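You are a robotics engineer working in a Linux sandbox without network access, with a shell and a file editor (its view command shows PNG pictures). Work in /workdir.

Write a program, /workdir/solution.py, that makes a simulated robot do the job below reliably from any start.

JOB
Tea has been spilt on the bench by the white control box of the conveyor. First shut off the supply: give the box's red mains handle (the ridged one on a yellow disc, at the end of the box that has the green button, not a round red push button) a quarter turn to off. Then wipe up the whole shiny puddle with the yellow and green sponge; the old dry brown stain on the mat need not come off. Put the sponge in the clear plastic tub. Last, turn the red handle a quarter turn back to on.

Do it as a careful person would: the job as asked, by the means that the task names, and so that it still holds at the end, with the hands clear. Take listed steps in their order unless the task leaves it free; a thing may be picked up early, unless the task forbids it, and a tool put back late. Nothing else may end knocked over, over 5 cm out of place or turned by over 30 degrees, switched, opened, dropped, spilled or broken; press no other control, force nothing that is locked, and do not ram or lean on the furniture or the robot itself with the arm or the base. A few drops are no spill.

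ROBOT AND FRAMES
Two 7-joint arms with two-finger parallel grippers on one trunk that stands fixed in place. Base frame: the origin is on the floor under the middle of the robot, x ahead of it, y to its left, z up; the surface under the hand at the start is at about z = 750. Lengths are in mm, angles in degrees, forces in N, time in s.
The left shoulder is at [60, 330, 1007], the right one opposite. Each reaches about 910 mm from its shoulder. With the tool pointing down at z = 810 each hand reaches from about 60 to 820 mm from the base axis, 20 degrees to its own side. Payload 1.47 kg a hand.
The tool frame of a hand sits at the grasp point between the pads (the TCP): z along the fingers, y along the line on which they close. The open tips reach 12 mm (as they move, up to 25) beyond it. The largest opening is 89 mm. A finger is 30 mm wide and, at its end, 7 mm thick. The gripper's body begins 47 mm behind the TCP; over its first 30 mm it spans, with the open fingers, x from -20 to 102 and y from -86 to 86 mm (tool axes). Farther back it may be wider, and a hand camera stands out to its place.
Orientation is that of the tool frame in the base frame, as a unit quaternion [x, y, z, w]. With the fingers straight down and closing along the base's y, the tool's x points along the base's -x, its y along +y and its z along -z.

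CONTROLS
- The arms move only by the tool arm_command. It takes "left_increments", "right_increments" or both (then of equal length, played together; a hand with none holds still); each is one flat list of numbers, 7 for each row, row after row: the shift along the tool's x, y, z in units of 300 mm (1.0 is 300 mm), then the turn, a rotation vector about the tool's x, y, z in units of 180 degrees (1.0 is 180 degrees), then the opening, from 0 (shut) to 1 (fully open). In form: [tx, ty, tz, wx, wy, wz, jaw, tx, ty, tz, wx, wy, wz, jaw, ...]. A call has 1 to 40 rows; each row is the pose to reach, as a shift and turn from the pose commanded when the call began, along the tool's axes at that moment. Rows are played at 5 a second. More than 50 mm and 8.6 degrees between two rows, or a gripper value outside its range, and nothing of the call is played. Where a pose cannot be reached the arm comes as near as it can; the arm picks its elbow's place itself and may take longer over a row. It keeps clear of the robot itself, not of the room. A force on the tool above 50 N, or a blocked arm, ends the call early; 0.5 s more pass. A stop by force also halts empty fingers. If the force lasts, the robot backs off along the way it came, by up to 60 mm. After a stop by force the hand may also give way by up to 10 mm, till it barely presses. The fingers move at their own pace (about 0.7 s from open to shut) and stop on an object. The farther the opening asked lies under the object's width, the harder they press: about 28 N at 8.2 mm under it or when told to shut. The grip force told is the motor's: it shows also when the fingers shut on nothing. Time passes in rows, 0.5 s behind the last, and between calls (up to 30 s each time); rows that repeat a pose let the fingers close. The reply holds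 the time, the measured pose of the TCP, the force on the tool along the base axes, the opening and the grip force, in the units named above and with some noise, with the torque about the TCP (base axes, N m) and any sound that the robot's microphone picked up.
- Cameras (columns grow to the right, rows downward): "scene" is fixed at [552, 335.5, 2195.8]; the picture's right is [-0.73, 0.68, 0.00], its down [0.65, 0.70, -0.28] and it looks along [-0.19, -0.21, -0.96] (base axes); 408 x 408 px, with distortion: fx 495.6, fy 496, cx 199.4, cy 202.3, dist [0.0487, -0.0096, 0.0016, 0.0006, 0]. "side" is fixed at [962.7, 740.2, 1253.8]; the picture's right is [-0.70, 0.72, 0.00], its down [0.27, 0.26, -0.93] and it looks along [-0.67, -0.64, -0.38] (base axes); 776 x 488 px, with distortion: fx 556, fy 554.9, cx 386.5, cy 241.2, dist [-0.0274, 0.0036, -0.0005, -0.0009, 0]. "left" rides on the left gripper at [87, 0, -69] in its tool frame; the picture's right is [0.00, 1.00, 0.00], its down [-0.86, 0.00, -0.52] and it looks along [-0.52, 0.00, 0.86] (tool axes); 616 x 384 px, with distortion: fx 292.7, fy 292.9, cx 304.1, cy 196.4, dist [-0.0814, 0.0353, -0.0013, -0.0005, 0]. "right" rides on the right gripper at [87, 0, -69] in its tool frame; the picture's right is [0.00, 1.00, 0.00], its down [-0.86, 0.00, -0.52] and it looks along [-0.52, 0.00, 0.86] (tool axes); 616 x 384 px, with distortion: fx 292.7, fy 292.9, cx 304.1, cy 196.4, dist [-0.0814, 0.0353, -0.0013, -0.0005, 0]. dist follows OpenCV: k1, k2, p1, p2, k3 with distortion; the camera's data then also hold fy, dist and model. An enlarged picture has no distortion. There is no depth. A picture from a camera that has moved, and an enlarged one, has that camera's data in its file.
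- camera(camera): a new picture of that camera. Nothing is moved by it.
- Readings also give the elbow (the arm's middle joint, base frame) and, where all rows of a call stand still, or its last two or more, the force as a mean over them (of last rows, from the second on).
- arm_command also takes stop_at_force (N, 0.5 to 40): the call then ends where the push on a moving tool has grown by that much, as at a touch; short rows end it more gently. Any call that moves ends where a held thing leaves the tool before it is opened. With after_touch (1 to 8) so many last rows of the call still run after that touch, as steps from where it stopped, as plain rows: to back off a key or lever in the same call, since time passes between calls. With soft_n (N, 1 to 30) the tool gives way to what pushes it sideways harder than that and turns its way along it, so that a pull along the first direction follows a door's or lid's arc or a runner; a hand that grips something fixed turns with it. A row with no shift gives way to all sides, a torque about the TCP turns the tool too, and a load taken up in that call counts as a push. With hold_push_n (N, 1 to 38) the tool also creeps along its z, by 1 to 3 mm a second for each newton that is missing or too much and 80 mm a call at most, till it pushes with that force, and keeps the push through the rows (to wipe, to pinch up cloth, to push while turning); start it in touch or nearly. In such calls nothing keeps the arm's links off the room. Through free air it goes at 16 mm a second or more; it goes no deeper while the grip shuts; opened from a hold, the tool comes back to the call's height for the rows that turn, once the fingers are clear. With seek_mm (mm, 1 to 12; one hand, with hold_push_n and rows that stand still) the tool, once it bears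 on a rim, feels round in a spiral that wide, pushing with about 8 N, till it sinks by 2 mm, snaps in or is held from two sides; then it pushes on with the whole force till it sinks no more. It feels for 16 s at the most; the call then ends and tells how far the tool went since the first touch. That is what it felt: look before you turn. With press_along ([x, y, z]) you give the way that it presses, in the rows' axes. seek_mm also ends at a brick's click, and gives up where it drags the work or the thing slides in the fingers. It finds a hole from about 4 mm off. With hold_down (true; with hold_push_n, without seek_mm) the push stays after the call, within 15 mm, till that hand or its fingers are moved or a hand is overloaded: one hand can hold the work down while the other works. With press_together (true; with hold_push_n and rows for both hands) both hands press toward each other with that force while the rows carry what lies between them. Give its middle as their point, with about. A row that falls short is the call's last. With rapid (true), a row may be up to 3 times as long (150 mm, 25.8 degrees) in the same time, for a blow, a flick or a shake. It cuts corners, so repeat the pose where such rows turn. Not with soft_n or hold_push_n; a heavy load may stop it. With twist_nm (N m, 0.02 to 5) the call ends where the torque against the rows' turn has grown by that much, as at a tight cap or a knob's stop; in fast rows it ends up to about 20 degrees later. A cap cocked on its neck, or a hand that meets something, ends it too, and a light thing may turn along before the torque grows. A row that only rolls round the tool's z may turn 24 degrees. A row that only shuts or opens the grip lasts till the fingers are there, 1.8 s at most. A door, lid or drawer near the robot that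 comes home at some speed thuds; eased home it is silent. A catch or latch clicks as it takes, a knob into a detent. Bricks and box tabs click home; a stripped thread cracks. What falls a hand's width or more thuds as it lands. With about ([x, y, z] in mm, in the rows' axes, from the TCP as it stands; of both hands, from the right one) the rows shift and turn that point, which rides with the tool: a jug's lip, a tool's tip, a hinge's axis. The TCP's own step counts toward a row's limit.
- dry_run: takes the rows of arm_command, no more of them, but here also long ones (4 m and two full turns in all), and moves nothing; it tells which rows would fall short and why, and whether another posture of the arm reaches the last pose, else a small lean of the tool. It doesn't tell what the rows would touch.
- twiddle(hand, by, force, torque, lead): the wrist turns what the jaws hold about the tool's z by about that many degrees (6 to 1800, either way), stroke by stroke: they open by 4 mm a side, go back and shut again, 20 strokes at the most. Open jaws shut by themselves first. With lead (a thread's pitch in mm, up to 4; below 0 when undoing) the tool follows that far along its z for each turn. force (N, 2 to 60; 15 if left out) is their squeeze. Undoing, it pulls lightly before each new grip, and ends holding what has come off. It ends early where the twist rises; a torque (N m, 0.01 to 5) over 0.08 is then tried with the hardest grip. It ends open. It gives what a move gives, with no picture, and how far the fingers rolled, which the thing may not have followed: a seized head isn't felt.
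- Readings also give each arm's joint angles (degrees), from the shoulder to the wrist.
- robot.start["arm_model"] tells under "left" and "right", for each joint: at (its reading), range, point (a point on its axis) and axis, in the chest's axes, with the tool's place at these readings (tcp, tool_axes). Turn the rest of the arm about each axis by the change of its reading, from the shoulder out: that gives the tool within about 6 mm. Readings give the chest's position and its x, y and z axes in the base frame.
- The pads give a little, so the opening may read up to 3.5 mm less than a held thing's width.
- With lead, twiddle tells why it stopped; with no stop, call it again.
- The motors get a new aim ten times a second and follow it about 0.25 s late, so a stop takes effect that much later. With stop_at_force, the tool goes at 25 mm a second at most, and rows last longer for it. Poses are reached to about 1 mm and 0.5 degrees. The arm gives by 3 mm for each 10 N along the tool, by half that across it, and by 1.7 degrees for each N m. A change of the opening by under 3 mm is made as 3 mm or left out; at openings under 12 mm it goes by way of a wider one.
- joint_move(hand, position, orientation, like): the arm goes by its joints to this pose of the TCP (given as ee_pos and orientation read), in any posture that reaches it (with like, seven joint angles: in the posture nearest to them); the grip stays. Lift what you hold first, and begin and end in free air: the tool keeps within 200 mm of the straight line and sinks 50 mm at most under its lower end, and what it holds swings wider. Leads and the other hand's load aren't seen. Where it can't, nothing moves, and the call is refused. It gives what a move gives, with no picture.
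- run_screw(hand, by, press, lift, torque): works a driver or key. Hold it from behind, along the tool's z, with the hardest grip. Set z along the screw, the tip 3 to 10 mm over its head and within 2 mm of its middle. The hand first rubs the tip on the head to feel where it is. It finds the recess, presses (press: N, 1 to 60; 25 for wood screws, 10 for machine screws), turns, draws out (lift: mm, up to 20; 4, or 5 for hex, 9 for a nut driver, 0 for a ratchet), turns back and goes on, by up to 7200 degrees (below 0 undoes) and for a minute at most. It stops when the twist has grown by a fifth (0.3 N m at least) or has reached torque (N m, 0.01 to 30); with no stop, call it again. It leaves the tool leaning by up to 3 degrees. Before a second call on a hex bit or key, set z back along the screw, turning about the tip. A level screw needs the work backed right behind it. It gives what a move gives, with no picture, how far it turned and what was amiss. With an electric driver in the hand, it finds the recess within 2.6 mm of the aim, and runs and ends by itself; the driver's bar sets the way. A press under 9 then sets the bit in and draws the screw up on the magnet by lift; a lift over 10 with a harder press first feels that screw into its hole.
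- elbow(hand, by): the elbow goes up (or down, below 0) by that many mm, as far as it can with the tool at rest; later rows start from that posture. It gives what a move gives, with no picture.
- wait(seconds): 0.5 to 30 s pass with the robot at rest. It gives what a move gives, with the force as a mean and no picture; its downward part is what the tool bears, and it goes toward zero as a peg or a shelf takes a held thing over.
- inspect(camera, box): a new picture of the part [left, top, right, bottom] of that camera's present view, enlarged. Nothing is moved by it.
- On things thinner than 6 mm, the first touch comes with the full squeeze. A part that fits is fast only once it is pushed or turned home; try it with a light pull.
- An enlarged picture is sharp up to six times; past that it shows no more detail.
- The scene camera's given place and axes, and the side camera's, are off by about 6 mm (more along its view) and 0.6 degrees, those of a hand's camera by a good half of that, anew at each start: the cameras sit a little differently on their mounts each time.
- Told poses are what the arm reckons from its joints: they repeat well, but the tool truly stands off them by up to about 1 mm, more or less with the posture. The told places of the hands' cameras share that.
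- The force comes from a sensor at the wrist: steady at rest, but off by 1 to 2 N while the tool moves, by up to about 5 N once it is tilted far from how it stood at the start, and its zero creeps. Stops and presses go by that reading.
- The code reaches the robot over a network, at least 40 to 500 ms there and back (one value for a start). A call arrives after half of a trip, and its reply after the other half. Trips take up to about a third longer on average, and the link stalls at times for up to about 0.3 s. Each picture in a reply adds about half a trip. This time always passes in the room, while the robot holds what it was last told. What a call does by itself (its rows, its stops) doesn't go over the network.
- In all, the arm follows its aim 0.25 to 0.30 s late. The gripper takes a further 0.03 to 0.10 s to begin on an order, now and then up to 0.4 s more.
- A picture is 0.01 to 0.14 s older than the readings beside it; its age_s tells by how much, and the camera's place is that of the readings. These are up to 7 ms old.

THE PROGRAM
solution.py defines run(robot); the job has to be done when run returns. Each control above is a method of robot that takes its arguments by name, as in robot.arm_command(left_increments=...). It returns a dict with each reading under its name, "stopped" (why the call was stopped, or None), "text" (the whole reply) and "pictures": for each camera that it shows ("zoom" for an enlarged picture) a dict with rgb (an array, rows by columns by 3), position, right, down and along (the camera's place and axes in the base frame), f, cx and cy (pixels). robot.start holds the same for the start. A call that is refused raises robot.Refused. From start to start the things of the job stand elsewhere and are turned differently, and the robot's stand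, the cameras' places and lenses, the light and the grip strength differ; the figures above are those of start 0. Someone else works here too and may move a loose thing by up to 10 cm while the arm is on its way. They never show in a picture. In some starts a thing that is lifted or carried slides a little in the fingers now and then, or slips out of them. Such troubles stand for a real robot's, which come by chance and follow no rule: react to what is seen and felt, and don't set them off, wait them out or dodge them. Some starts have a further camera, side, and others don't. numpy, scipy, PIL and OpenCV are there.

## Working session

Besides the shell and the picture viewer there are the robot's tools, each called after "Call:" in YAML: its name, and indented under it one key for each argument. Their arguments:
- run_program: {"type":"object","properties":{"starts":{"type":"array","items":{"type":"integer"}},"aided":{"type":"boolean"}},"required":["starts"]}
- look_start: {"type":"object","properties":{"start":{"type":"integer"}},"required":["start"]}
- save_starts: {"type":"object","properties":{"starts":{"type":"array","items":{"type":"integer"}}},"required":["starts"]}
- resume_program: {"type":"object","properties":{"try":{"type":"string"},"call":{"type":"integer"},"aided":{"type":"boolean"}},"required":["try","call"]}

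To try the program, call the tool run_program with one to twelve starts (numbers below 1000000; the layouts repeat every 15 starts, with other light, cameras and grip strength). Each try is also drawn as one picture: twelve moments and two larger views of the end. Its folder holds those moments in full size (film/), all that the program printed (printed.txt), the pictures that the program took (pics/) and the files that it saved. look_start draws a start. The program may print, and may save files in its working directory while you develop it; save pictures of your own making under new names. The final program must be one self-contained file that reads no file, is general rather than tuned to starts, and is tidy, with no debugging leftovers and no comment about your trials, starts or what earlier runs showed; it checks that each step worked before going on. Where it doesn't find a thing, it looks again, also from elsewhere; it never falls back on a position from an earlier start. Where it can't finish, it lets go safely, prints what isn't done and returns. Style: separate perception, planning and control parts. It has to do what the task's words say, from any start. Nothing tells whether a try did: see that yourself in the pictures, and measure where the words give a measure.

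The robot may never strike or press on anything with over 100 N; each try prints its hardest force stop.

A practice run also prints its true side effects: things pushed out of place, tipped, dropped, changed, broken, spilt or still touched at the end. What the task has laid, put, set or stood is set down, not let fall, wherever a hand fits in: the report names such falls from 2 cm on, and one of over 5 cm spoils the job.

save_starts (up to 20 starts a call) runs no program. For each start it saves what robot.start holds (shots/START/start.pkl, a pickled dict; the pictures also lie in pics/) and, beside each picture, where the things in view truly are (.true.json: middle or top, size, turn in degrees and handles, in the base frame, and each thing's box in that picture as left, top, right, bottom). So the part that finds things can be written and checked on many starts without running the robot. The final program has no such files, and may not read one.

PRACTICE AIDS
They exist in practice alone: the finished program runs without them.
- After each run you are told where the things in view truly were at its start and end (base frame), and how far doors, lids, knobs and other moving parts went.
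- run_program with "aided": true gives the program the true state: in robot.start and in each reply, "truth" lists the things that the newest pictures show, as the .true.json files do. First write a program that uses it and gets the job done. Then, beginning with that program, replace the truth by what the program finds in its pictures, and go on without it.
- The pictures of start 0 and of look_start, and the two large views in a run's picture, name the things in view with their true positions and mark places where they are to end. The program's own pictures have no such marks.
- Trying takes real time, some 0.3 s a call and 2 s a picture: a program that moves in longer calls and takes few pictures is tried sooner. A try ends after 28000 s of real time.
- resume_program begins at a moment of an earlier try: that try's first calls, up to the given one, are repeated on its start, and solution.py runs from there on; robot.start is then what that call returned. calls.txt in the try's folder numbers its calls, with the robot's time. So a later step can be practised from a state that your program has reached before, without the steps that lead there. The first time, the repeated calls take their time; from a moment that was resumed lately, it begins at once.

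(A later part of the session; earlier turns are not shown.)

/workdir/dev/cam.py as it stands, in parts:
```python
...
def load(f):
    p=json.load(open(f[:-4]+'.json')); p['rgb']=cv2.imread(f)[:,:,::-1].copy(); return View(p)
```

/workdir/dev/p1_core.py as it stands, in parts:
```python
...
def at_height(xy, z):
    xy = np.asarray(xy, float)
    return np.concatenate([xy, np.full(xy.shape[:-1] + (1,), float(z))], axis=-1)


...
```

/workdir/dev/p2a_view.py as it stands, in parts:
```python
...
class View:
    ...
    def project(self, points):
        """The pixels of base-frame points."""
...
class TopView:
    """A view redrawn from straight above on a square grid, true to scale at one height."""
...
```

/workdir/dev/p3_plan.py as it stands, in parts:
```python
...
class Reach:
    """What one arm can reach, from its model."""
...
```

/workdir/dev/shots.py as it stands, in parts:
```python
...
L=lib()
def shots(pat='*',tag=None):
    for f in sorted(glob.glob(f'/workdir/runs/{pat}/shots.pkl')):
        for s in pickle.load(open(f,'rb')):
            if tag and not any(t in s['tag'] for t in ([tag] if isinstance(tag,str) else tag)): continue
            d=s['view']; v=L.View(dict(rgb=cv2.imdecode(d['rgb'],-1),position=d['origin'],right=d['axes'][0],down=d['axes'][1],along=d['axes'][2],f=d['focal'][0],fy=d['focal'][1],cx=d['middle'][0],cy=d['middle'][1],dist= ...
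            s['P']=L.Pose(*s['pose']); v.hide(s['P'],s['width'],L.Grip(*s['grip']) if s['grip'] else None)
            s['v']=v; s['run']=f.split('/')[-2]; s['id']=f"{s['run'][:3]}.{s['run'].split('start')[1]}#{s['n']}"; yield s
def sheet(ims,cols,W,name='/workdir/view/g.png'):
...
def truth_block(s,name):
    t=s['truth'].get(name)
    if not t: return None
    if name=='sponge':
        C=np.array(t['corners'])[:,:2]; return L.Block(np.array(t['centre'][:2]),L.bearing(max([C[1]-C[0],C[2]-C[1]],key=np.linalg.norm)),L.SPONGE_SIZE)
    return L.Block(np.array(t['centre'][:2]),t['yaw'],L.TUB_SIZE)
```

Call:
run_program:
  starts: [1002,2003,3004,4005,5006,6007,7008,8009,9010,10011,11012,12013]

```text
start 1002: the program ran to its end; ended at 228 s after 125 calls; force stops 0; side effects: none; picture: runs/013_start1002/film.png
truly, at the start (base frame, mm): belt mains switch middle [670.0, -205.0, 815.0], turned to 90.0 degrees (shut 0.0, open 90.0); sponge middle [927.0, 257.0, 766.0]; clear plastic tub top [606.0, 219.0, 754.0], turned -96.0 degrees; emergency stop middle [672.0, -455.0, 830.0], slid to 0.0 (shut 0.0, open 8.0)
truly, at the end (base frame, mm): belt mains switch middle [670.0, -205.0, 815.0], turned to 89.6 degrees (shut 0.0, open 90.0); sponge middle [610.0, 223.0, 770.0]; clear plastic tub top [606.0, 219.0, 754.0], turned -96.0 degrees; emergency stop middle [672.0, -455.0, 830.0], slid to 0.0 (shut 0.0, open 8.0); belt speed dial middle [670.0, -385.0, 815.0], turned to 60.0 degrees (shut 0.0, open 120.0); red stop button middle [670.0, -325.0, 814.0], slid to -0.0 (shut 0.0, open 4.0); green start button middle [670.0, -270.0, 814.0], slid to -0.0 (shut 0.0, open 4.0); clear plastic tub middle [606.0, 219.0, 778.0], turned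 -96.0 degrees
truly, parts that move: belt mains switch turns from 0 (shut) to 90 (open) degrees: 90 at the start, -0 to 90 on the way, 89.6 at the end; emergency stop slides from 0 (shut) to 8 (open) mm: 0 at the start, 0 to 0 on the way, 0 at the end; red stop button slides from 0 (shut) to 4 (open) mm: -0 at the start, -0 to -0 on the way, -0 at the end; green start button slides from 0 (shut) to 4 (open) mm: -0 at the start, -0 to -0 on the way, -0 at the end; belt speed dial turns from 0 (shut) to 120 (open) degrees: 60 at the start, 60 to 60 on the way, 60 at the end; counter reset button slides from 0 (shut) to 4 (open) mm: -0 at the start, -0 to -0 on the way, -0 at the end; line lamp switch turns from 0 (shut) to 90 (open) degrees: 90 at the start, 90 to 90 on the way, 90 at the end; digital scale tare button slides from 0 (shut) to 2 (open) mm: -0 at the start, -0 to -0 on the way, -0 at the end
done: turn the mains off
done: wipe up the puddle
done: put the sponge in the tub
done: turn the mains back on

start 2003: the program ran to its end; ended at 198 s after 105 calls; force stops 0; side effects: none; picture: runs/013_start2003/film.png
truly, at the start (base frame, mm): belt mains switch middle [670.0, -205.0, 815.0], turned to 90.0 degrees (shut 0.0, open 90.0); sponge middle [685.0, 98.0, 766.0]; clear plastic tub top [615.0, 329.0, 754.0], turned 17.0 degrees; emergency stop middle [672.0, -455.0, 830.0], slid to 0.0 (shut 0.0, open 8.0)
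truly, at the end (base frame, mm): belt mains switch middle [670.0, -205.0, 815.0], turned to 90.0 degrees (shut 0.0, open 90.0); sponge middle [612.0, 326.0, 770.0]; clear plastic tub top [615.0, 329.0, 754.0], turned 17.0 degrees; emergency stop middle [672.0, -455.0, 830.0], slid to 0.0 (shut 0.0, open 8.0); clear plastic tub middle [615.0, 329.0, 778.0], turned 17.0 degrees; belt speed dial middle [670.0, -385.0, 815.0], turned to 60.0 degrees (shut 0.0, open 120.0); red stop button middle [670.0, -325.0, 814.0], slid to -0.0 (shut 0.0, open 4.0); green start button middle [670.0, -270.0, 814.0], slid to -0.0 (shut 0.0, open 4.0)
truly, parts that move: belt mains switch turns from 0 (shut) to 90 (open) degrees: 90 at the start, 0 to 90 on the way, 90 at the end; emergency stop slides from 0 (shut) to 8 (open) mm: 0 at the start, 0 to 0 on the way, 0 at the end; red stop button slides from 0 (shut) to 4 (open) mm: -0 at the start, -0 to -0 on the way, -0 at the end; green start button slides from 0 (shut) to 4 (open) mm: -0 at the start, -0 to -0 on the way, -0 at the end; belt speed dial turns from 0 (shut) to 120 (open) degrees: 60 at the start, 60 to 60 on the way, 60 at the end; counter reset button slides from 0 (shut) to 4 (open) mm: -0 at the start, -0 to -0 on the way, -0 at the end; line lamp switch turns from 0 (shut) to 90 (open) degrees: 90 at the start, 90 to 90 on the way, 90 at the end; digital scale tare button slides from 0 (shut) to 2 (open) mm: -0 at the start, -0 to -0 on the way, -0 at the end
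done: turn the mains off
done: wipe up the puddle
done: put the sponge in the tub
done: turn the mains back on

start 3004: the program ran to its end; ended at 196 s after 99 calls; force stops 0; side effects: none; picture: runs/013_start3004/film.png
truly, at the start (base frame, mm): belt mains switch middle [670.0, -155.0, 815.0], turned to 90.0 degrees (shut 0.0, open 90.0); sponge middle [796.0, 7.0, 766.0]; clear plastic tub top [658.0, 210.0, 754.0], turned -24.0 degrees
truly, at the end (base frame, mm): belt mains switch middle [670.0, -155.0, 815.0], turned to 90.0 degrees (shut 0.0, open 90.0); sponge middle [662.0, 207.0, 770.0]; clear plastic tub top [658.0, 210.0, 754.0], turned -24.0 degrees; emergency stop middle [672.0, -405.0, 830.0], slid to 0.0 (shut 0.0, open 8.0); belt speed dial middle [670.0, -335.0, 815.0], turned to 60.0 degrees (shut 0.0, open 120.0); red stop button middle [670.0, -275.0, 814.0], slid to -0.0 (shut 0.0, open 4.0); green start button middle [670.0, -220.0, 814.0], slid to -0.0 (shut 0.0, open 4.0)
truly, parts that move: belt mains switch turns from 0 (shut) to 90 (open) degrees: 90 at the start, -0 to 90 on the way, 90 at the end; emergency stop slides from 0 (shut) to 8 (open) mm: 0 at the start, 0 to 0 on the way, 0 at the end; belt speed dial turns from 0 (shut) to 120 (open) degrees: 60 at the start, 60 to 60 on the way, 60 at the end; red stop button slides from 0 (shut) to 4 (open) mm: -0 at the start, -0 to -0 on the way, -0 at the end; green start button slides from 0 (shut) to 4 (open) mm: -0 at the start, -0 to -0 on the way, -0 at the end; counter reset button slides from 0 (shut) to 4 (open) mm: -0 at the start, -0 to -0 on the way, -0 at the end; line lamp switch turns from 0 (shut) to 90 (open) degrees: 90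 at the start, 90 to 90 on the way, 90 at the end; digital scale tare button slides from 0 (shut) to 2 (open) mm: -0 at the start, -0 to -0 on the way, -0 at the end
done: turn the mains off
done: wipe up the puddle
done: put the sponge in the tub
done: turn the mains back on

start 4005: the program ran to its end; ended at 197 s after 103 calls; force stops 0; side effects: none; picture: runs/013_start4005/film.png
truly, at the start (base frame, mm): belt mains switch middle [420.0, -255.0, 815.0], turned to 90.0 degrees (shut 0.0, open 90.0); sponge middle [649.0, 288.0, 766.0]; clear plastic tub top [357.0, 357.0, 754.0], turned -93.0 degrees; green start button middle [420.0, -320.0, 814.0], slid to -0.0 (shut 0.0, open 4.0); red stop button middle [420.0, -375.0, 814.0], slid to -0.0 (shut 0.0, open 4.0); belt speed dial middle [420.0, -435.0, 815.0], turned to 60.0 degrees (shut 0.0, open 120.0); black watch shell middle [633.0, -238.0, 759.0], turned -88.0 degrees; counter reset button middle [492.0, -442.0, 814.0], slid to -0.0 (shut 0.0, open 4.0); digital scale tare button middle [664.0, -45.0, 769.0], slid to -0.0 (shut 0.0, open 2.0)
truly, at the end (base frame, mm): belt mains switch middle [420.0, -255.0, 815.0], turned to 90.0 degrees (shut 0.0, open 90.0); sponge middle [356.0, 356.0, 770.0]; clear plastic tub top [357.0, 357.0, 754.0], turned -93.0 degrees; red stop button middle [420.0, -375.0, 814.0], slid to -0.0 (shut 0.0, open 4.0); belt speed dial middle [420.0, -435.0, 815.0], turned to 60.0 degrees (shut 0.0, open 120.0); emergency stop middle [422.0, -505.0, 830.0], slid to 0.0 (shut 0.0, open 8.0); green start button middle [420.0, -320.0, 814.0], slid to -0.0 (shut 0.0, open 4.0); counter reset button middle [492.0, -442.0, 814.0], slid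 to -0.0 (shut 0.0, open 4.0); clear plastic tub middle [357.0, 357.0, 778.0], turned -93.0 degrees; line lamp switch middle [488.0, -505.0, 815.0], turned to 90.0 degrees (shut 0.0, open 90.0); dusting brush middle [610.0, 490.0, 758.0], turned -20.0 degrees; black watch shell middle [637.0, -348.0, 759.0], turned -96.0 degrees; black watch shell middle [635.0, -295.0, 759.0], turned -95.0 degrees; black watch shell middle [633.0, -238.0, 759.0], turned -88.0 degrees
truly, parts that move: belt mains switch turns from 0 (shut) to 90 (open) degrees: 90 at the start, 0 to 90 on the way, 90 at the end; green start button slides from 0 (shut) to 4 (open) mm: -0 at the start, -0 to -0 on the way, -0 at the end; red stop button slides from 0 (shut) to 4 (open) mm: -0 at the start, -0 to -0 on the way, -0 at the end; belt speed dial turns from 0 (shut) to 120 (open) degrees: 60 at the start, 60 to 60 on the way, 60 at the end; counter reset button slides from 0 (shut) to 4 (open) mm: -0 at the start, -0 to -0 on the way, -0 at the end; digital scale tare button slides from 0 (shut) to 2 (open) mm: -0 at the start, -0 to -0 on the way, -0 at the end; emergency stop slides from 0 (shut) to 8 (open) mm: 0 at the start, 0 to 0 on the way, 0 at the end; line lamp switch turns from 0 (shut) to 90 (open) degrees: 90 at the start, 90 to 90 on the way, 90 at the end
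done: turn the mains off
done: wipe up the puddle
done: put the sponge in the tub
done: turn the mains back on

start 5006: the program ran to its end; ended at 184 s after 101 calls; force stops 0; side effects: none; picture: runs/013_start5006/film.png
truly, at the start (base frame, mm): belt mains switch middle [670.0, -205.0, 815.0], turned to 90.0 degrees (shut 0.0, open 90.0); sponge middle [663.0, 135.0, 766.0]; clear plastic tub top [591.0, 394.0, 754.0], turned 103.0 degrees; emergency stop middle [672.0, -455.0, 830.0], slid to 0.0 (shut 0.0, open 8.0); line lamp switch middle [738.0, -455.0, 815.0], turned to 90.0 degrees (shut 0.0, open 90.0); belt speed dial middle [670.0, -385.0, 815.0], turned to 60.0 degrees (shut 0.0, open 120.0)
truly, at the end (base frame, mm): belt mains switch middle [670.0, -205.0, 815.0], turned to 90.0 degrees (shut 0.0, open 90.0); sponge middle [588.0, 395.0, 770.0]; clear plastic tub top [591.0, 394.0, 754.0], turned 103.0 degrees; clear plastic tub middle [591.0, 394.0, 778.0], turned 103.0 degrees; emergency stop middle [672.0, -455.0, 830.0], slid to 0.0 (shut 0.0, open 8.0); belt speed dial middle [670.0, -385.0, 815.0], turned to 60.0 degrees (shut 0.0, open 120.0); red stop button middle [670.0, -325.0, 814.0], slid to -0.0 (shut 0.0, open 4.0); green start button middle [670.0, -270.0, 814.0], slid to -0.0 (shut 0.0, open 4.0)
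truly, parts that move: belt mains switch turns from 0 (shut) to 90 (open) degrees: 90 at the start, -0 to 90 on the way, 90 at the end; emergency stop slides from 0 (shut) to 8 (open) mm: 0 at the start, 0 to 0 on the way, 0 at the end; line lamp switch turns from 0 (shut) to 90 (open) degrees: 90 at the start, 90 to 90 on the way, 90 at the end; belt speed dial turns from 0 (shut) to 120 (open) degrees: 60 at the start, 60 to 60 on the way, 60 at the end; red stop button slides from 0 (shut) to 4 (open) mm: -0 at the start, -0 to -0 on the way, -0 at the end; green start button slides from 0 (shut) to 4 (open) mm: -0 at the start, -0 to -0 on the way, -0 at the end; counter reset button slides from 0 (shut) to 4 (open) mm: -0 at the start, -0 to -0 on the way, -0 at the end; digital scale tare button slides from 0 (shut) to 2 (open) mm: -0 at the start, -0 to -0 on the way, -0 at the end
done: turn the mains off
done: wipe up the puddle
done: put the sponge in the tub
done: turn the mains back on

start 6007: the program ran to its end; ended at 220 s after 124 calls; force stops 0; side effects: none; picture: runs/013_start6007/film.png
truly, at the start (base frame, mm): belt mains switch middle [720.0, -205.0, 815.0], turned to 90.0 degrees (shut 0.0, open 90.0); sponge middle [821.0, -29.0, 766.0]; clear plastic tub top [645.0, 207.0, 754.0], turned 131.0 degrees; clear plastic tub middle [645.0, 207.0, 778.0], turned 131.0 degrees
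truly, at the end (base frame, mm): belt mains switch middle [720.0, -205.0, 815.0], turned to 90.0 degrees (shut 0.0, open 90.0); sponge middle [645.0, 207.0, 770.0]; clear plastic tub top [645.0, 207.0, 754.0], turned 131.0 degrees; emergency stop middle [722.0, -455.0, 830.0], slid to 0.0 (shut 0.0, open 8.0); belt speed dial middle [720.0, -385.0, 815.0], turned to 60.0 degrees (shut 0.0, open 120.0); red stop button middle [720.0, -325.0, 814.0], slid to -0.0 (shut 0.0, open 4.0)
truly, parts that move: belt mains switch turns from 0 (shut) to 90 (open) degrees: 90 at the start, 0 to 90 on the way, 90 at the end; green start button slides from 0 (shut) to 4 (open) mm: -0 at the start, -0 to -0 on the way, -0 at the end; red stop button slides from 0 (shut) to 4 (open) mm: -0 at the start, -0 to -0 on the way, -0 at the end; belt speed dial turns from 0 (shut) to 120 (open) degrees: 60 at the start, 60 to 60 on the way, 60 at the end; emergency stop slides from 0 (shut) to 8 (open) mm: 0 at the start, 0 to 0 on the way, 0 at the end; counter reset button slides from 0 (shut) to 4 (open) mm: -0 at the start, -0 to -0 on the way, -0 at the end; line lamp switch turns from 0 (shut) to 90 (open) degrees: 90 at the start, 90 to 90 on the way, 90 at the end; digital scale tare button slides from 0 (shut) to 2 (open) mm: -0 at the start, -0 to -0 on the way, -0 at the end
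done: turn the mains off
done: wipe up the puddle
done: put the sponge in the tub
done: turn the mains back on

start 7008: the program ran to its end; ended at 190 s after 101 calls; force stops 0; side effects: none; picture: runs/013_start7008/film.png
truly, at the start (base frame, mm): belt mains switch middle [720.0, -205.0, 815.0], turned to 90.0 degrees (shut 0.0, open 90.0); sponge middle [803.0, 88.0, 766.0]; clear plastic tub top [728.0, 373.0, 754.0], turned 0.0 degrees
truly, at the end (base frame, mm): belt mains switch middle [720.0, -205.0, 815.0], turned to 89.9 degrees (shut 0.0, open 90.0); sponge middle [724.0, 377.0, 770.0]; clear plastic tub top [728.0, 373.0, 754.0], turned 0.0 degrees; emergency stop middle [722.0, -455.0, 830.0], slid to 0.0 (shut 0.0, open 8.0); belt speed dial middle [720.0, -385.0, 815.0], turned to 60.0 degrees (shut 0.0, open 120.0); red stop button middle [720.0, -325.0, 814.0], slid to -0.0 (shut 0.0, open 4.0)
truly, parts that move: belt mains switch turns from 0 (shut) to 90 (open) degrees: 90 at the start, 0 to 90 on the way, 89.9 at the end; red stop button slides from 0 (shut) to 4 (open) mm: -0 at the start, -0 to -0 on the way, -0 at the end; green start button slides from 0 (shut) to 4 (open) mm: -0 at the start, -0 to -0 on the way, -0 at the end; belt speed dial turns from 0 (shut) to 120 (open) degrees: 60 at the start, 60 to 60 on the way, 60 at the end; emergency stop slides from 0 (shut) to 8 (open) mm: 0 at the start, 0 to 0 on the way, 0 at the end; counter reset button slides from 0 (shut) to 4 (open) mm: -0 at the start, -0 to -0 on the way, -0 at the end; line lamp switch turns from 0 (shut) to 90 (open) degrees: 90 at the start, 90 to 90 on the way, 90 at the end; digital scale tare button slides from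 0 (shut) to 2 (open) mm: -0 at the start, -0 to -0 on the way, -0 at the end
done: turn the mains off
done: wipe up the puddle
done: put the sponge in the tub
done: turn the mains back on

start 8009: the program ran to its end; ended at 174 s after 100 calls; force stops 0; side effects: none; picture: runs/013_start8009/film.png
truly, at the start (base frame, mm): belt mains switch middle [670.0, -255.0, 815.0], turned to 90.0 degrees (shut 0.0, open 90.0); sponge middle [795.0, 28.0, 766.0]; clear plastic tub top [625.0, 204.0, 754.0], turned -32.0 degrees; clear plastic tub middle [625.0, 204.0, 778.0], turned -32.0 degrees
truly, at the end (base frame, mm): belt mains switch middle [670.0, -255.0, 815.0], turned to 89.9 degrees (shut 0.0, open 90.0); sponge middle [626.0, 207.0, 770.0]; clear plastic tub top [625.0, 204.0, 754.0], turned -32.0 degrees; red stop button middle [670.0, -375.0, 814.0], slid to -0.0 (shut 0.0, open 4.0); belt speed dial middle [670.0, -435.0, 815.0], turned to 60.0 degrees (shut 0.0, open 120.0); emergency stop middle [672.0, -505.0, 830.0], slid to 0.0 (shut 0.0, open 8.0); green start button middle [670.0, -320.0, 814.0], slid to -0.0 (shut 0.0, open 4.0); clear plastic tub middle [625.0, 204.0, 778.0], turned -32.0 degrees
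truly, parts that move: belt mains switch turns from 0 (shut) to 90 (open) degrees: 90 at the start, 0.1 to 90 on the way, 89.9 at the end; green start button slides from 0 (shut) to 4 (open) mm: -0 at the start, -0 to -0 on the way, -0 at the end; red stop button slides from 0 (shut) to 4 (open) mm: -0 at the start, -0 to -0 on the way, -0 at the end; belt speed dial turns from 0 (shut) to 120 (open) degrees: 60 at the start, 60 to 60 on the way, 60 at the end; emergency stop slides from 0 (shut) to 8 (open) mm: 0 at the start, 0 to 0 on the way, 0 at the end; counter reset button slides from 0 (shut) to 4 (open) mm: -0 at the start, -0 to -0 on the way, -0 at the end; line lamp switch turns from 0 (shut) to 90 (open) degrees: 90 at the start, 90 to 90 on the way, 90 at the end; digital scale tare button slides from 0 (shut) to 2 (open) mm: -0 at the start, -0 to -0 on the way, -0 at the end
done: turn the mains off
done: wipe up the puddle
done: put the sponge in the tub
done: turn the mains back on

start 9010: the program ran to its end; ended at 219 s after 117 calls; force stops 0; side effects: none; picture: runs/013_start9010/film.png
truly, at the start (base frame, mm): belt mains switch middle [670.0, -255.0, 815.0], turned to 90.0 degrees (shut 0.0, open 90.0); sponge middle [817.0, -66.0, 766.0]; clear plastic tub top [615.0, 213.0, 754.0], turned -44.0 degrees; clear plastic tub middle [615.0, 213.0, 778.0], turned -44.0 degrees
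truly, at the end (base frame, mm): belt mains switch middle [670.0, -255.0, 815.0], turned to 89.8 degrees (shut 0.0, open 90.0); sponge middle [615.0, 214.0, 770.0]; clear plastic tub top [615.0, 213.0, 754.0], turned -44.0 degrees; red stop button middle [670.0, -375.0, 814.0], slid to -0.0 (shut 0.0, open 4.0); belt speed dial middle [670.0, -435.0, 815.0], turned to 60.0 degrees (shut 0.0, open 120.0); emergency stop middle [672.0, -505.0, 830.0], slid to 0.0 (shut 0.0, open 8.0); green start button middle [670.0, -320.0, 814.0], slid to -0.0 (shut 0.0, open 4.0); clear plastic tub middle [615.0, 213.0, 778.0], turned -44.0 degrees
truly, parts that move: belt mains switch turns from 0 (shut) to 90 (open) degrees: 90 at the start, -0 to 90 on the way, 89.8 at the end; green start button slides from 0 (shut) to 4 (open) mm: -0 at the start, -0 to -0 on the way, -0 at the end; red stop button slides from 0 (shut) to 4 (open) mm: -0 at the start, -0 to -0 on the way, -0 at the end; belt speed dial turns from 0 (shut) to 120 (open) degrees: 60 at the start, 60 to 60 on the way, 60 at the end; emergency stop slides from 0 (shut) to 8 (open) mm: 0 at the start, 0 to 0 on the way, 0 at the end; counter reset button slides from 0 (shut) to 4 (open) mm: -0 at the start, -0 to -0 on the way, -0 at the end; line lamp switch turns from 0 (shut) to 90 (open) degrees: 90 at the start, 90 to 90 on the way, 90 at the end; digital scale tare button slides from 0 (shut) to 2 (open) mm: -0 at the start, -0 to -0 on the way, -0 at the end
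done: turn the mains off
done: wipe up the puddle
done: put the sponge in the tub
done: turn the mains back on

start 10011: the program ran to its end; ended at 198 s after 118 calls; force stops 0; side effects: none; picture: runs/013_start10011/film.png
truly, at the start (base frame, mm): belt mains switch middle [670.0, -255.0, 815.0], turned to 90.0 degrees (shut 0.0, open 90.0); sponge middle [813.0, 64.0, 766.0]; clear plastic tub top [622.0, 243.0, 754.0], turned 159.0 degrees; clear plastic tub middle [622.0, 243.0, 778.0], turned 159.0 degrees
truly, at the end (base frame, mm): belt mains switch middle [670.0, -255.0, 815.0], turned to 90.0 degrees (shut 0.0, open 90.0); sponge middle [619.0, 244.0, 770.0]; clear plastic tub top [622.0, 243.0, 754.0], turned 159.0 degrees; red stop button middle [670.0, -375.0, 814.0], slid to -0.0 (shut 0.0, open 4.0); belt speed dial middle [670.0, -435.0, 815.0], turned to 60.0 degrees (shut 0.0, open 120.0); emergency stop middle [672.0, -505.0, 830.0], slid to 0.0 (shut 0.0, open 8.0); green start button middle [670.0, -320.0, 814.0], slid to -0.0 (shut 0.0, open 4.0); clear plastic tub middle [622.0, 243.0, 778.0], turned 159.0 degrees
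truly, parts that move: belt mains switch turns from 0 (shut) to 90 (open) degrees: 90 at the start, 0.3 to 90 on the way, 90 at the end; green start button slides from 0 (shut) to 4 (open) mm: -0 at the start, -0 to -0 on the way, -0 at the end; red stop button slides from 0 (shut) to 4 (open) mm: -0 at the start, -0 to -0 on the way, -0 at the end; belt speed dial turns from 0 (shut) to 120 (open) degrees: 60 at the start, 60 to 60 on the way, 60 at the end; emergency stop slides from 0 (shut) to 8 (open) mm: 0 at the start, 0 to 0 on the way, 0 at the end; counter reset button slides from 0 (shut) to 4 (open) mm: -0 at the start, -0 to -0 on the way, -0 at the end; line lamp switch turns from 0 (shut) to 90 (open) degrees: 90 at the start, 90 to 90 on the way, 90 at the end; digital scale tare button slides from 0 (shut) to 2 (open) mm: -0 at the start, -0 to -0 on the way, -0 at the end
done: turn the mains off
done: wipe up the puddle
done: put the sponge in the tub
done: turn the mains back on

start 11012: the program ran to its end; ended at 181 s after 101 calls; force stops 0; side effects: none; picture: runs/013_start11012/film.png
truly, at the start (base frame, mm): belt mains switch middle [620.0, -155.0, 815.0], turned to 90.0 degrees (shut 0.0, open 90.0); sponge middle [674.0, 129.0, 766.0]; clear plastic tub top [623.0, 403.0, 754.0], turned -9.0 degrees; green start button middle [620.0, -220.0, 814.0], slid to -0.0 (shut 0.0, open 4.0); red stop button middle [620.0, -275.0, 814.0], slid to -0.0 (shut 0.0, open 4.0)
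truly, at the end (base frame, mm): belt mains switch middle [620.0, -155.0, 815.0], turned to 89.8 degrees (shut 0.0, open 90.0); sponge middle [620.0, 400.0, 770.0]; clear plastic tub top [623.0, 403.0, 754.0], turned -9.0 degrees; emergency stop middle [622.0, -405.0, 830.0], slid to 0.0 (shut 0.0, open 8.0); belt speed dial middle [620.0, -335.0, 815.0], turned to 60.0 degrees (shut 0.0, open 120.0); red stop button middle [620.0, -275.0, 814.0], slid to -0.0 (shut 0.0, open 4.0); clear plastic tub middle [623.0, 403.0, 778.0], turned -9.0 degrees; green start button middle [620.0, -220.0, 814.0], slid to -0.0 (shut 0.0, open 4.0); line lamp switch middle [688.0, -405.0, 815.0], turned to 90.0 degrees (shut 0.0, open 90.0); counter reset button middle [692.0, -342.0, 814.0], slid to -0.0 (shut 0.0, open 4.0)
truly, parts that move: belt mains switch turns from 0 (shut) to 90 (open) degrees: 90 at the start, 0 to 90 on the way, 89.8 at the end; green start button slides from 0 (shut) to 4 (open) mm: -0 at the start, -0 to -0 on the way, -0 at the end; red stop button slides from 0 (shut) to 4 (open) mm: -0 at the start, -0 to -0 on the way, -0 at the end; belt speed dial turns from 0 (shut) to 120 (open) degrees: 60 at the start, 60 to 60 on the way, 60 at the end; emergency stop slides from 0 (shut) to 8 (open) mm: 0 at the start, 0 to 0 on the way, 0 at the end; counter reset button slides from 0 (shut) to 4 (open) mm: -0 at the start, -0 to -0 on the way, -0 at the end; line lamp switch turns from 0 (shut) to 90 (open) degrees: 90 at the start, 90 to 90 on the way, 90 at the end; digital scale tare button slides from 0 (shut) to 2 (open) mm: -0 at the start, -0 to -0 on the way, -0 at the end
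done: turn the mains off
done: wipe up the puddle
done: put the sponge in the tub
done: turn the mains back on

start 12013: the program ran to its end; ended at 169 s after 108 calls; force stops 0; side effects: none; picture: runs/013_start12013/film.png
truly, at the start (base frame, mm): belt mains switch middle [670.0, -155.0, 815.0], turned to 90.0 degrees (shut 0.0, open 90.0); sponge middle [763.0, 9.0, 766.0]; clear plastic tub top [645.0, 199.0, 754.0], turned 110.0 degrees; green start button middle [670.0, -220.0, 814.0], slid to -0.0 (shut 0.0, open 4.0); red stop button middle [670.0, -275.0, 814.0], slid to -0.0 (shut 0.0, open 4.0); belt speed dial middle [670.0, -335.0, 815.0], turned to 60.0 degrees (shut 0.0, open 120.0); emergency stop middle [672.0, -405.0, 830.0], slid to 0.0 (shut 0.0, open 8.0)
truly, at the end (base frame, mm): belt mains switch middle [670.0, -155.0, 815.0], turned to 90.0 degrees (shut 0.0, open 90.0); sponge middle [642.0, 201.0, 770.0]; clear plastic tub top [645.0, 199.0, 754.0], turned 110.0 degrees; emergency stop middle [672.0, -405.0, 830.0], slid to 0.0 (shut 0.0, open 8.0); belt speed dial middle [670.0, -335.0, 815.0], turned to 60.0 degrees (shut 0.0, open 120.0); red stop button middle [670.0, -275.0, 814.0], slid to -0.0 (shut 0.0, open 4.0); green start button middle [670.0, -220.0, 814.0], slid to -0.0 (shut 0.0, open 4.0)
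truly, parts that move: belt mains switch turns from 0 (shut) to 90 (open) degrees: 90 at the start, 0.1 to 90 on the way, 90 at the end; green start button slides from 0 (shut) to 4 (open) mm: -0 at the start, -0 to -0 on the way, -0 at the end; red stop button slides from 0 (shut) to 4 (open) mm: -0 at the start, -0 to -0 on the way, -0 at the end; belt speed dial turns from 0 (shut) to 120 (open) degrees: 60 at the start, 60 to 60 on the way, 60 at the end; emergency stop slides from 0 (shut) to 8 (open) mm: 0 at the start, 0 to 0 on the way, 0 at the end; counter reset button slides from 0 (shut) to 4 (open) mm: -0 at the start, -0 to -0 on the way, -0 at the end; line lamp switch turns from 0 (shut) to 90 (open) degrees: 90 at the start, 90 to 90 on the way, 90 at the end; digital scale tare button slides from 0 (shut) to 2 (open) mm: -0 at the start, -0 to -0 on the way, -0 at the end
done: turn the mains off
done: wipe up the puddle
done: put the sponge in the tub
done: turn the mains back on
```

```bash
cd /workdir/dev; cat > chk.py <<'E'
from shots import *
import sys,re
pat=sys.argv[1]; ims=[]; runs={}
for s in shots(pat): runs.setdefault(s['run'],[]).append(s)
for r,S in runs.items():
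    ls=[s for s in S if 'loaded_view' in s['tag']]; hs=[s for s in S if 'hover_over' in s['tag']]; ts=[s for s in S if 'stow' in s['tag'] and 'locate' in s['tag']]
    for g in (ls,ts):
        if g: im=g[-1]['v'].rgb; ims.append((np.clip(im*(110/np.median(im[...,1])),0,255),g[-1]['id']))
    log=open(f'/workdir/runs/{r}/log.txt').read().split('\n')
    z=lambda k:[float(re.search(r'\[.*?, .*?, (.*?)\]',l).group(1)) for l in log if re.search(k,l)]
    print(r,'pick z',z('grasp>feel +(stopped|$)'),'wipe touch',z('wipe>feel +(stopped|$)'),'down',z('set_down>feel +(stopped|$)'),'wet',[l.split()[-1] for l in log if 'wet_area' in l],'heard',re.findall('thud|knock',' '.join(log)))
sheet(ims,6,320)
E
python chk.py '013*'
```

```text
013_start10011 pick z [784.5, 787.8] wipe touch [795.4] down [788.6, 798.4] wet ['0.0'] heard []
013_start1002 pick z [782.6, 787.8] wipe touch [792.5] down [786.2, 796.2] wet ['0.0'] heard []
013_start11012 pick z [786.3] wipe touch [792.0] down [796.0] wet ['0.0'] heard []
013_start12013 pick z [786.8] wipe touch [791.6] down [796.0] wet ['0.0'] heard []
013_start2003 pick z [786.8] wipe touch [793.9] down [796.9] wet ['0.0'] heard []
013_start3004 pick z [787.8] wipe touch [792.9] down [796.8] wet ['0.0'] heard []
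013_start4005 pick z [786.9] wipe touch [792.6] down [795.8] wet ['0.0'] heard []
013_start5006 pick z [786.8] wipe touch [792.4] down [796.1] wet ['0.0'] heard []
013_start6007 pick z [787.9, 787.3] wipe touch [793.9] down [792.6, 798.6] wet ['0.0'] heard []
013_start7008 pick z [788.1] wipe touch [794.3] down [798.0] wet ['0.0'] heard []
013_start8009 pick z [787.5] wipe touch [793.9] down [797.3] wet ['0.0'] heard []
013_start9010 pick z [785.9, 788.3] wipe touch [793.5] down [789.9, 797.3] wet ['0.0'] heard []
```

View /workdir/view/g.png

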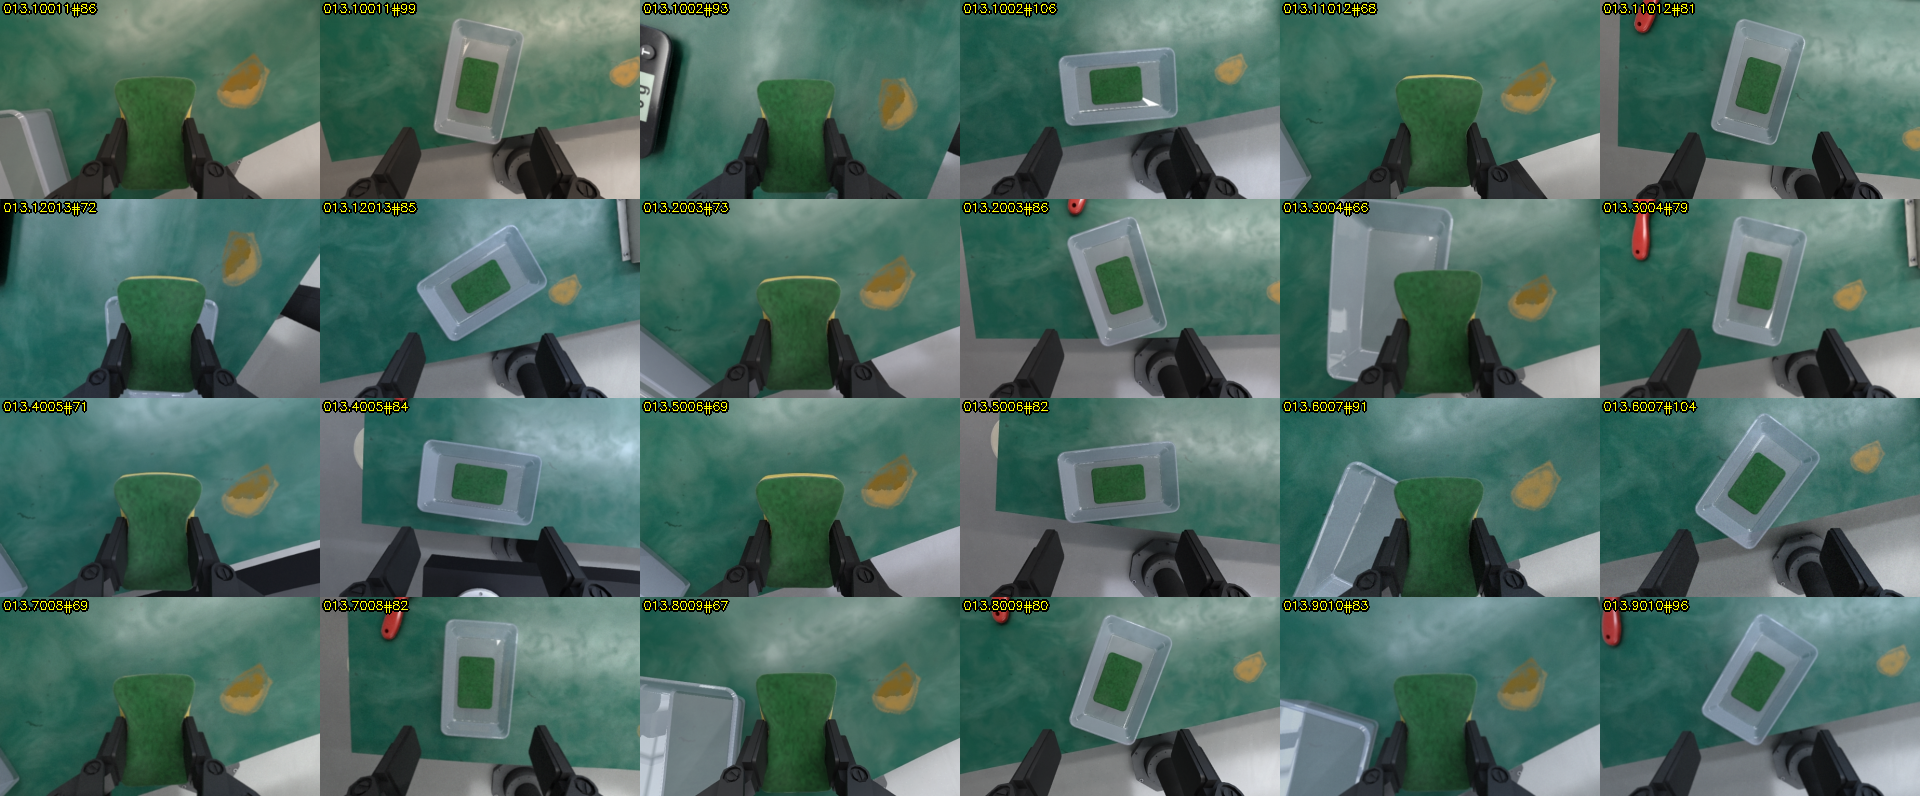

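```bash
cd /workdir/dev; python - <<'E'
import json,glob
T={}
for f in glob.glob('/workdir/shots/0/pics/*.true.json'):
    for t in json.load(open(f))['things']:
        T.setdefault(t['name'],t)
for k,t in T.items(): print(k,{a:t[a] for a in t if a in('centre','size','yaw','foot_top_z')})
E
cat > lay.py <<'E'
from shots import *
import json
def layouts():
    out=[]
    for i in range(15):
        T={}
        for f in glob.glob(f'/workdir/shots/{i}/pics/*.true.json'):
            for t in json.load(open(f))['things']:
                if 'centre' in t or t['name'] not in T: T[t['name']]=t
        tb=T['clear plastic tub']; tb.setdefault('centre',tb.get('top'))
        s=dict(truth=T); out.append((np.array(T['belt mains switch']['centre'][:2]),truth_block(s,'sponge'),truth_block(s,'clear plastic tub')))
    return out
st=pickle.load(open('/workdir/shots/0/start.pkl','rb'))
R={h:L.Reach(st['arm_model'][h],st['chest position']) for h in('left','right')}
E
python - <<'E'
from lay import *
for i,(sw,sp,tb) in enumerate(layouts()): print(i,sw,sp.centre,round(sp.heading),tb.centre,tb.heading)
S=[s for s in shots('012_start30',tag='view_of')]
v=S[0]['v']; top=L.TopView(v,750,1.0)
def ortho(v,z,c,half=450):
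    g=np.stack(np.meshgrid(np.arange(half,-half,-1.),np.arange(half,-half,-1.),indexing='ij'),-1)+c
    im=cv2.remap(v.rgb,v.project(L.at_height(g,z)).astype(np.float32),None,cv2.INTER_LINEAR)
    for k in range(-400,401,100):
        cv2.line(im,(half-k,0),(half-k,2*half),(255,255,0),1); cv2.line(im,(0,half-k),(2*half,half-k),(255,255,0),1)
    return im
sheet([(ortho(v,750,np.array([620,-255])),'z750 centre=switch+(200,0)'),(ortho(v,795,np.array([620,-255])),'z795')],2,700)
E
```

```text
belt mains switch {'centre': [420.0, -255.0, 815.0]}
sponge {'centre': [649.0, 288.0, 766.0]}
clear plastic tub {'size': [170.0, 92.0], 'yaw': -93.0}
green start button {'centre': [420.0, -320.0, 814.0]}
red stop button {'centre': [420.0, -375.0, 814.0]}
belt speed dial {'centre': [420.0, -435.0, 815.0]}
counter reset button {'centre': [492.0, -442.0, 814.0]}
black watch shell {'centre': [633.0, -238.0, 759.0], 'size': [39.0, 33.0, 9.0], 'yaw': -88.0, 'foot_top_z': [754.0, 763.0]}
emergency stop {'centre': [422.0, -505.0, 830.0]}
0 [ 420. -255.] [649. 288.] -141 [357. 357.] -93.0
1 [ 720. -205.] [640. 107.] -123 [719. 351.] 8.0
2 [ 620. -155.] [674. 129.] -110 [623. 403.] -9.0
3 [ 720. -205.] [803.  88.] 145 [728. 373.] 0.0
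4 [ 670. -155.] [796.   7.] 124 [658. 210.] -24.0
5 [ 670. -205.] [763. -30.] -130 [669. 227.] 169.0
6 [ 670. -255.] [813.  64.] -119 [622. 243.] 159.0
7 [ 720. -205.] [821. -29.] -121 [645. 207.] 131.0
8 [ 670. -205.] [685.  98.] 145 [615. 329.] 17.0
9 [ 670. -205.] [632. 107.] 170 [672. 308.] 101.0
10 [ 670. -255.] [817. -66.] 129 [615. 213.] -44.0
11 [ 670. -205.] [663. 135.] -174 [591. 394.] 103.0
12 [ 670. -205.] [927. 257.] -131 [606. 219.] -96.0
13 [ 670. -155.] [763.   9.] 132 [645. 199.] 110.0
14 [ 670. -255.] [795.  28.] 115 [625. 204.] -32.0
```

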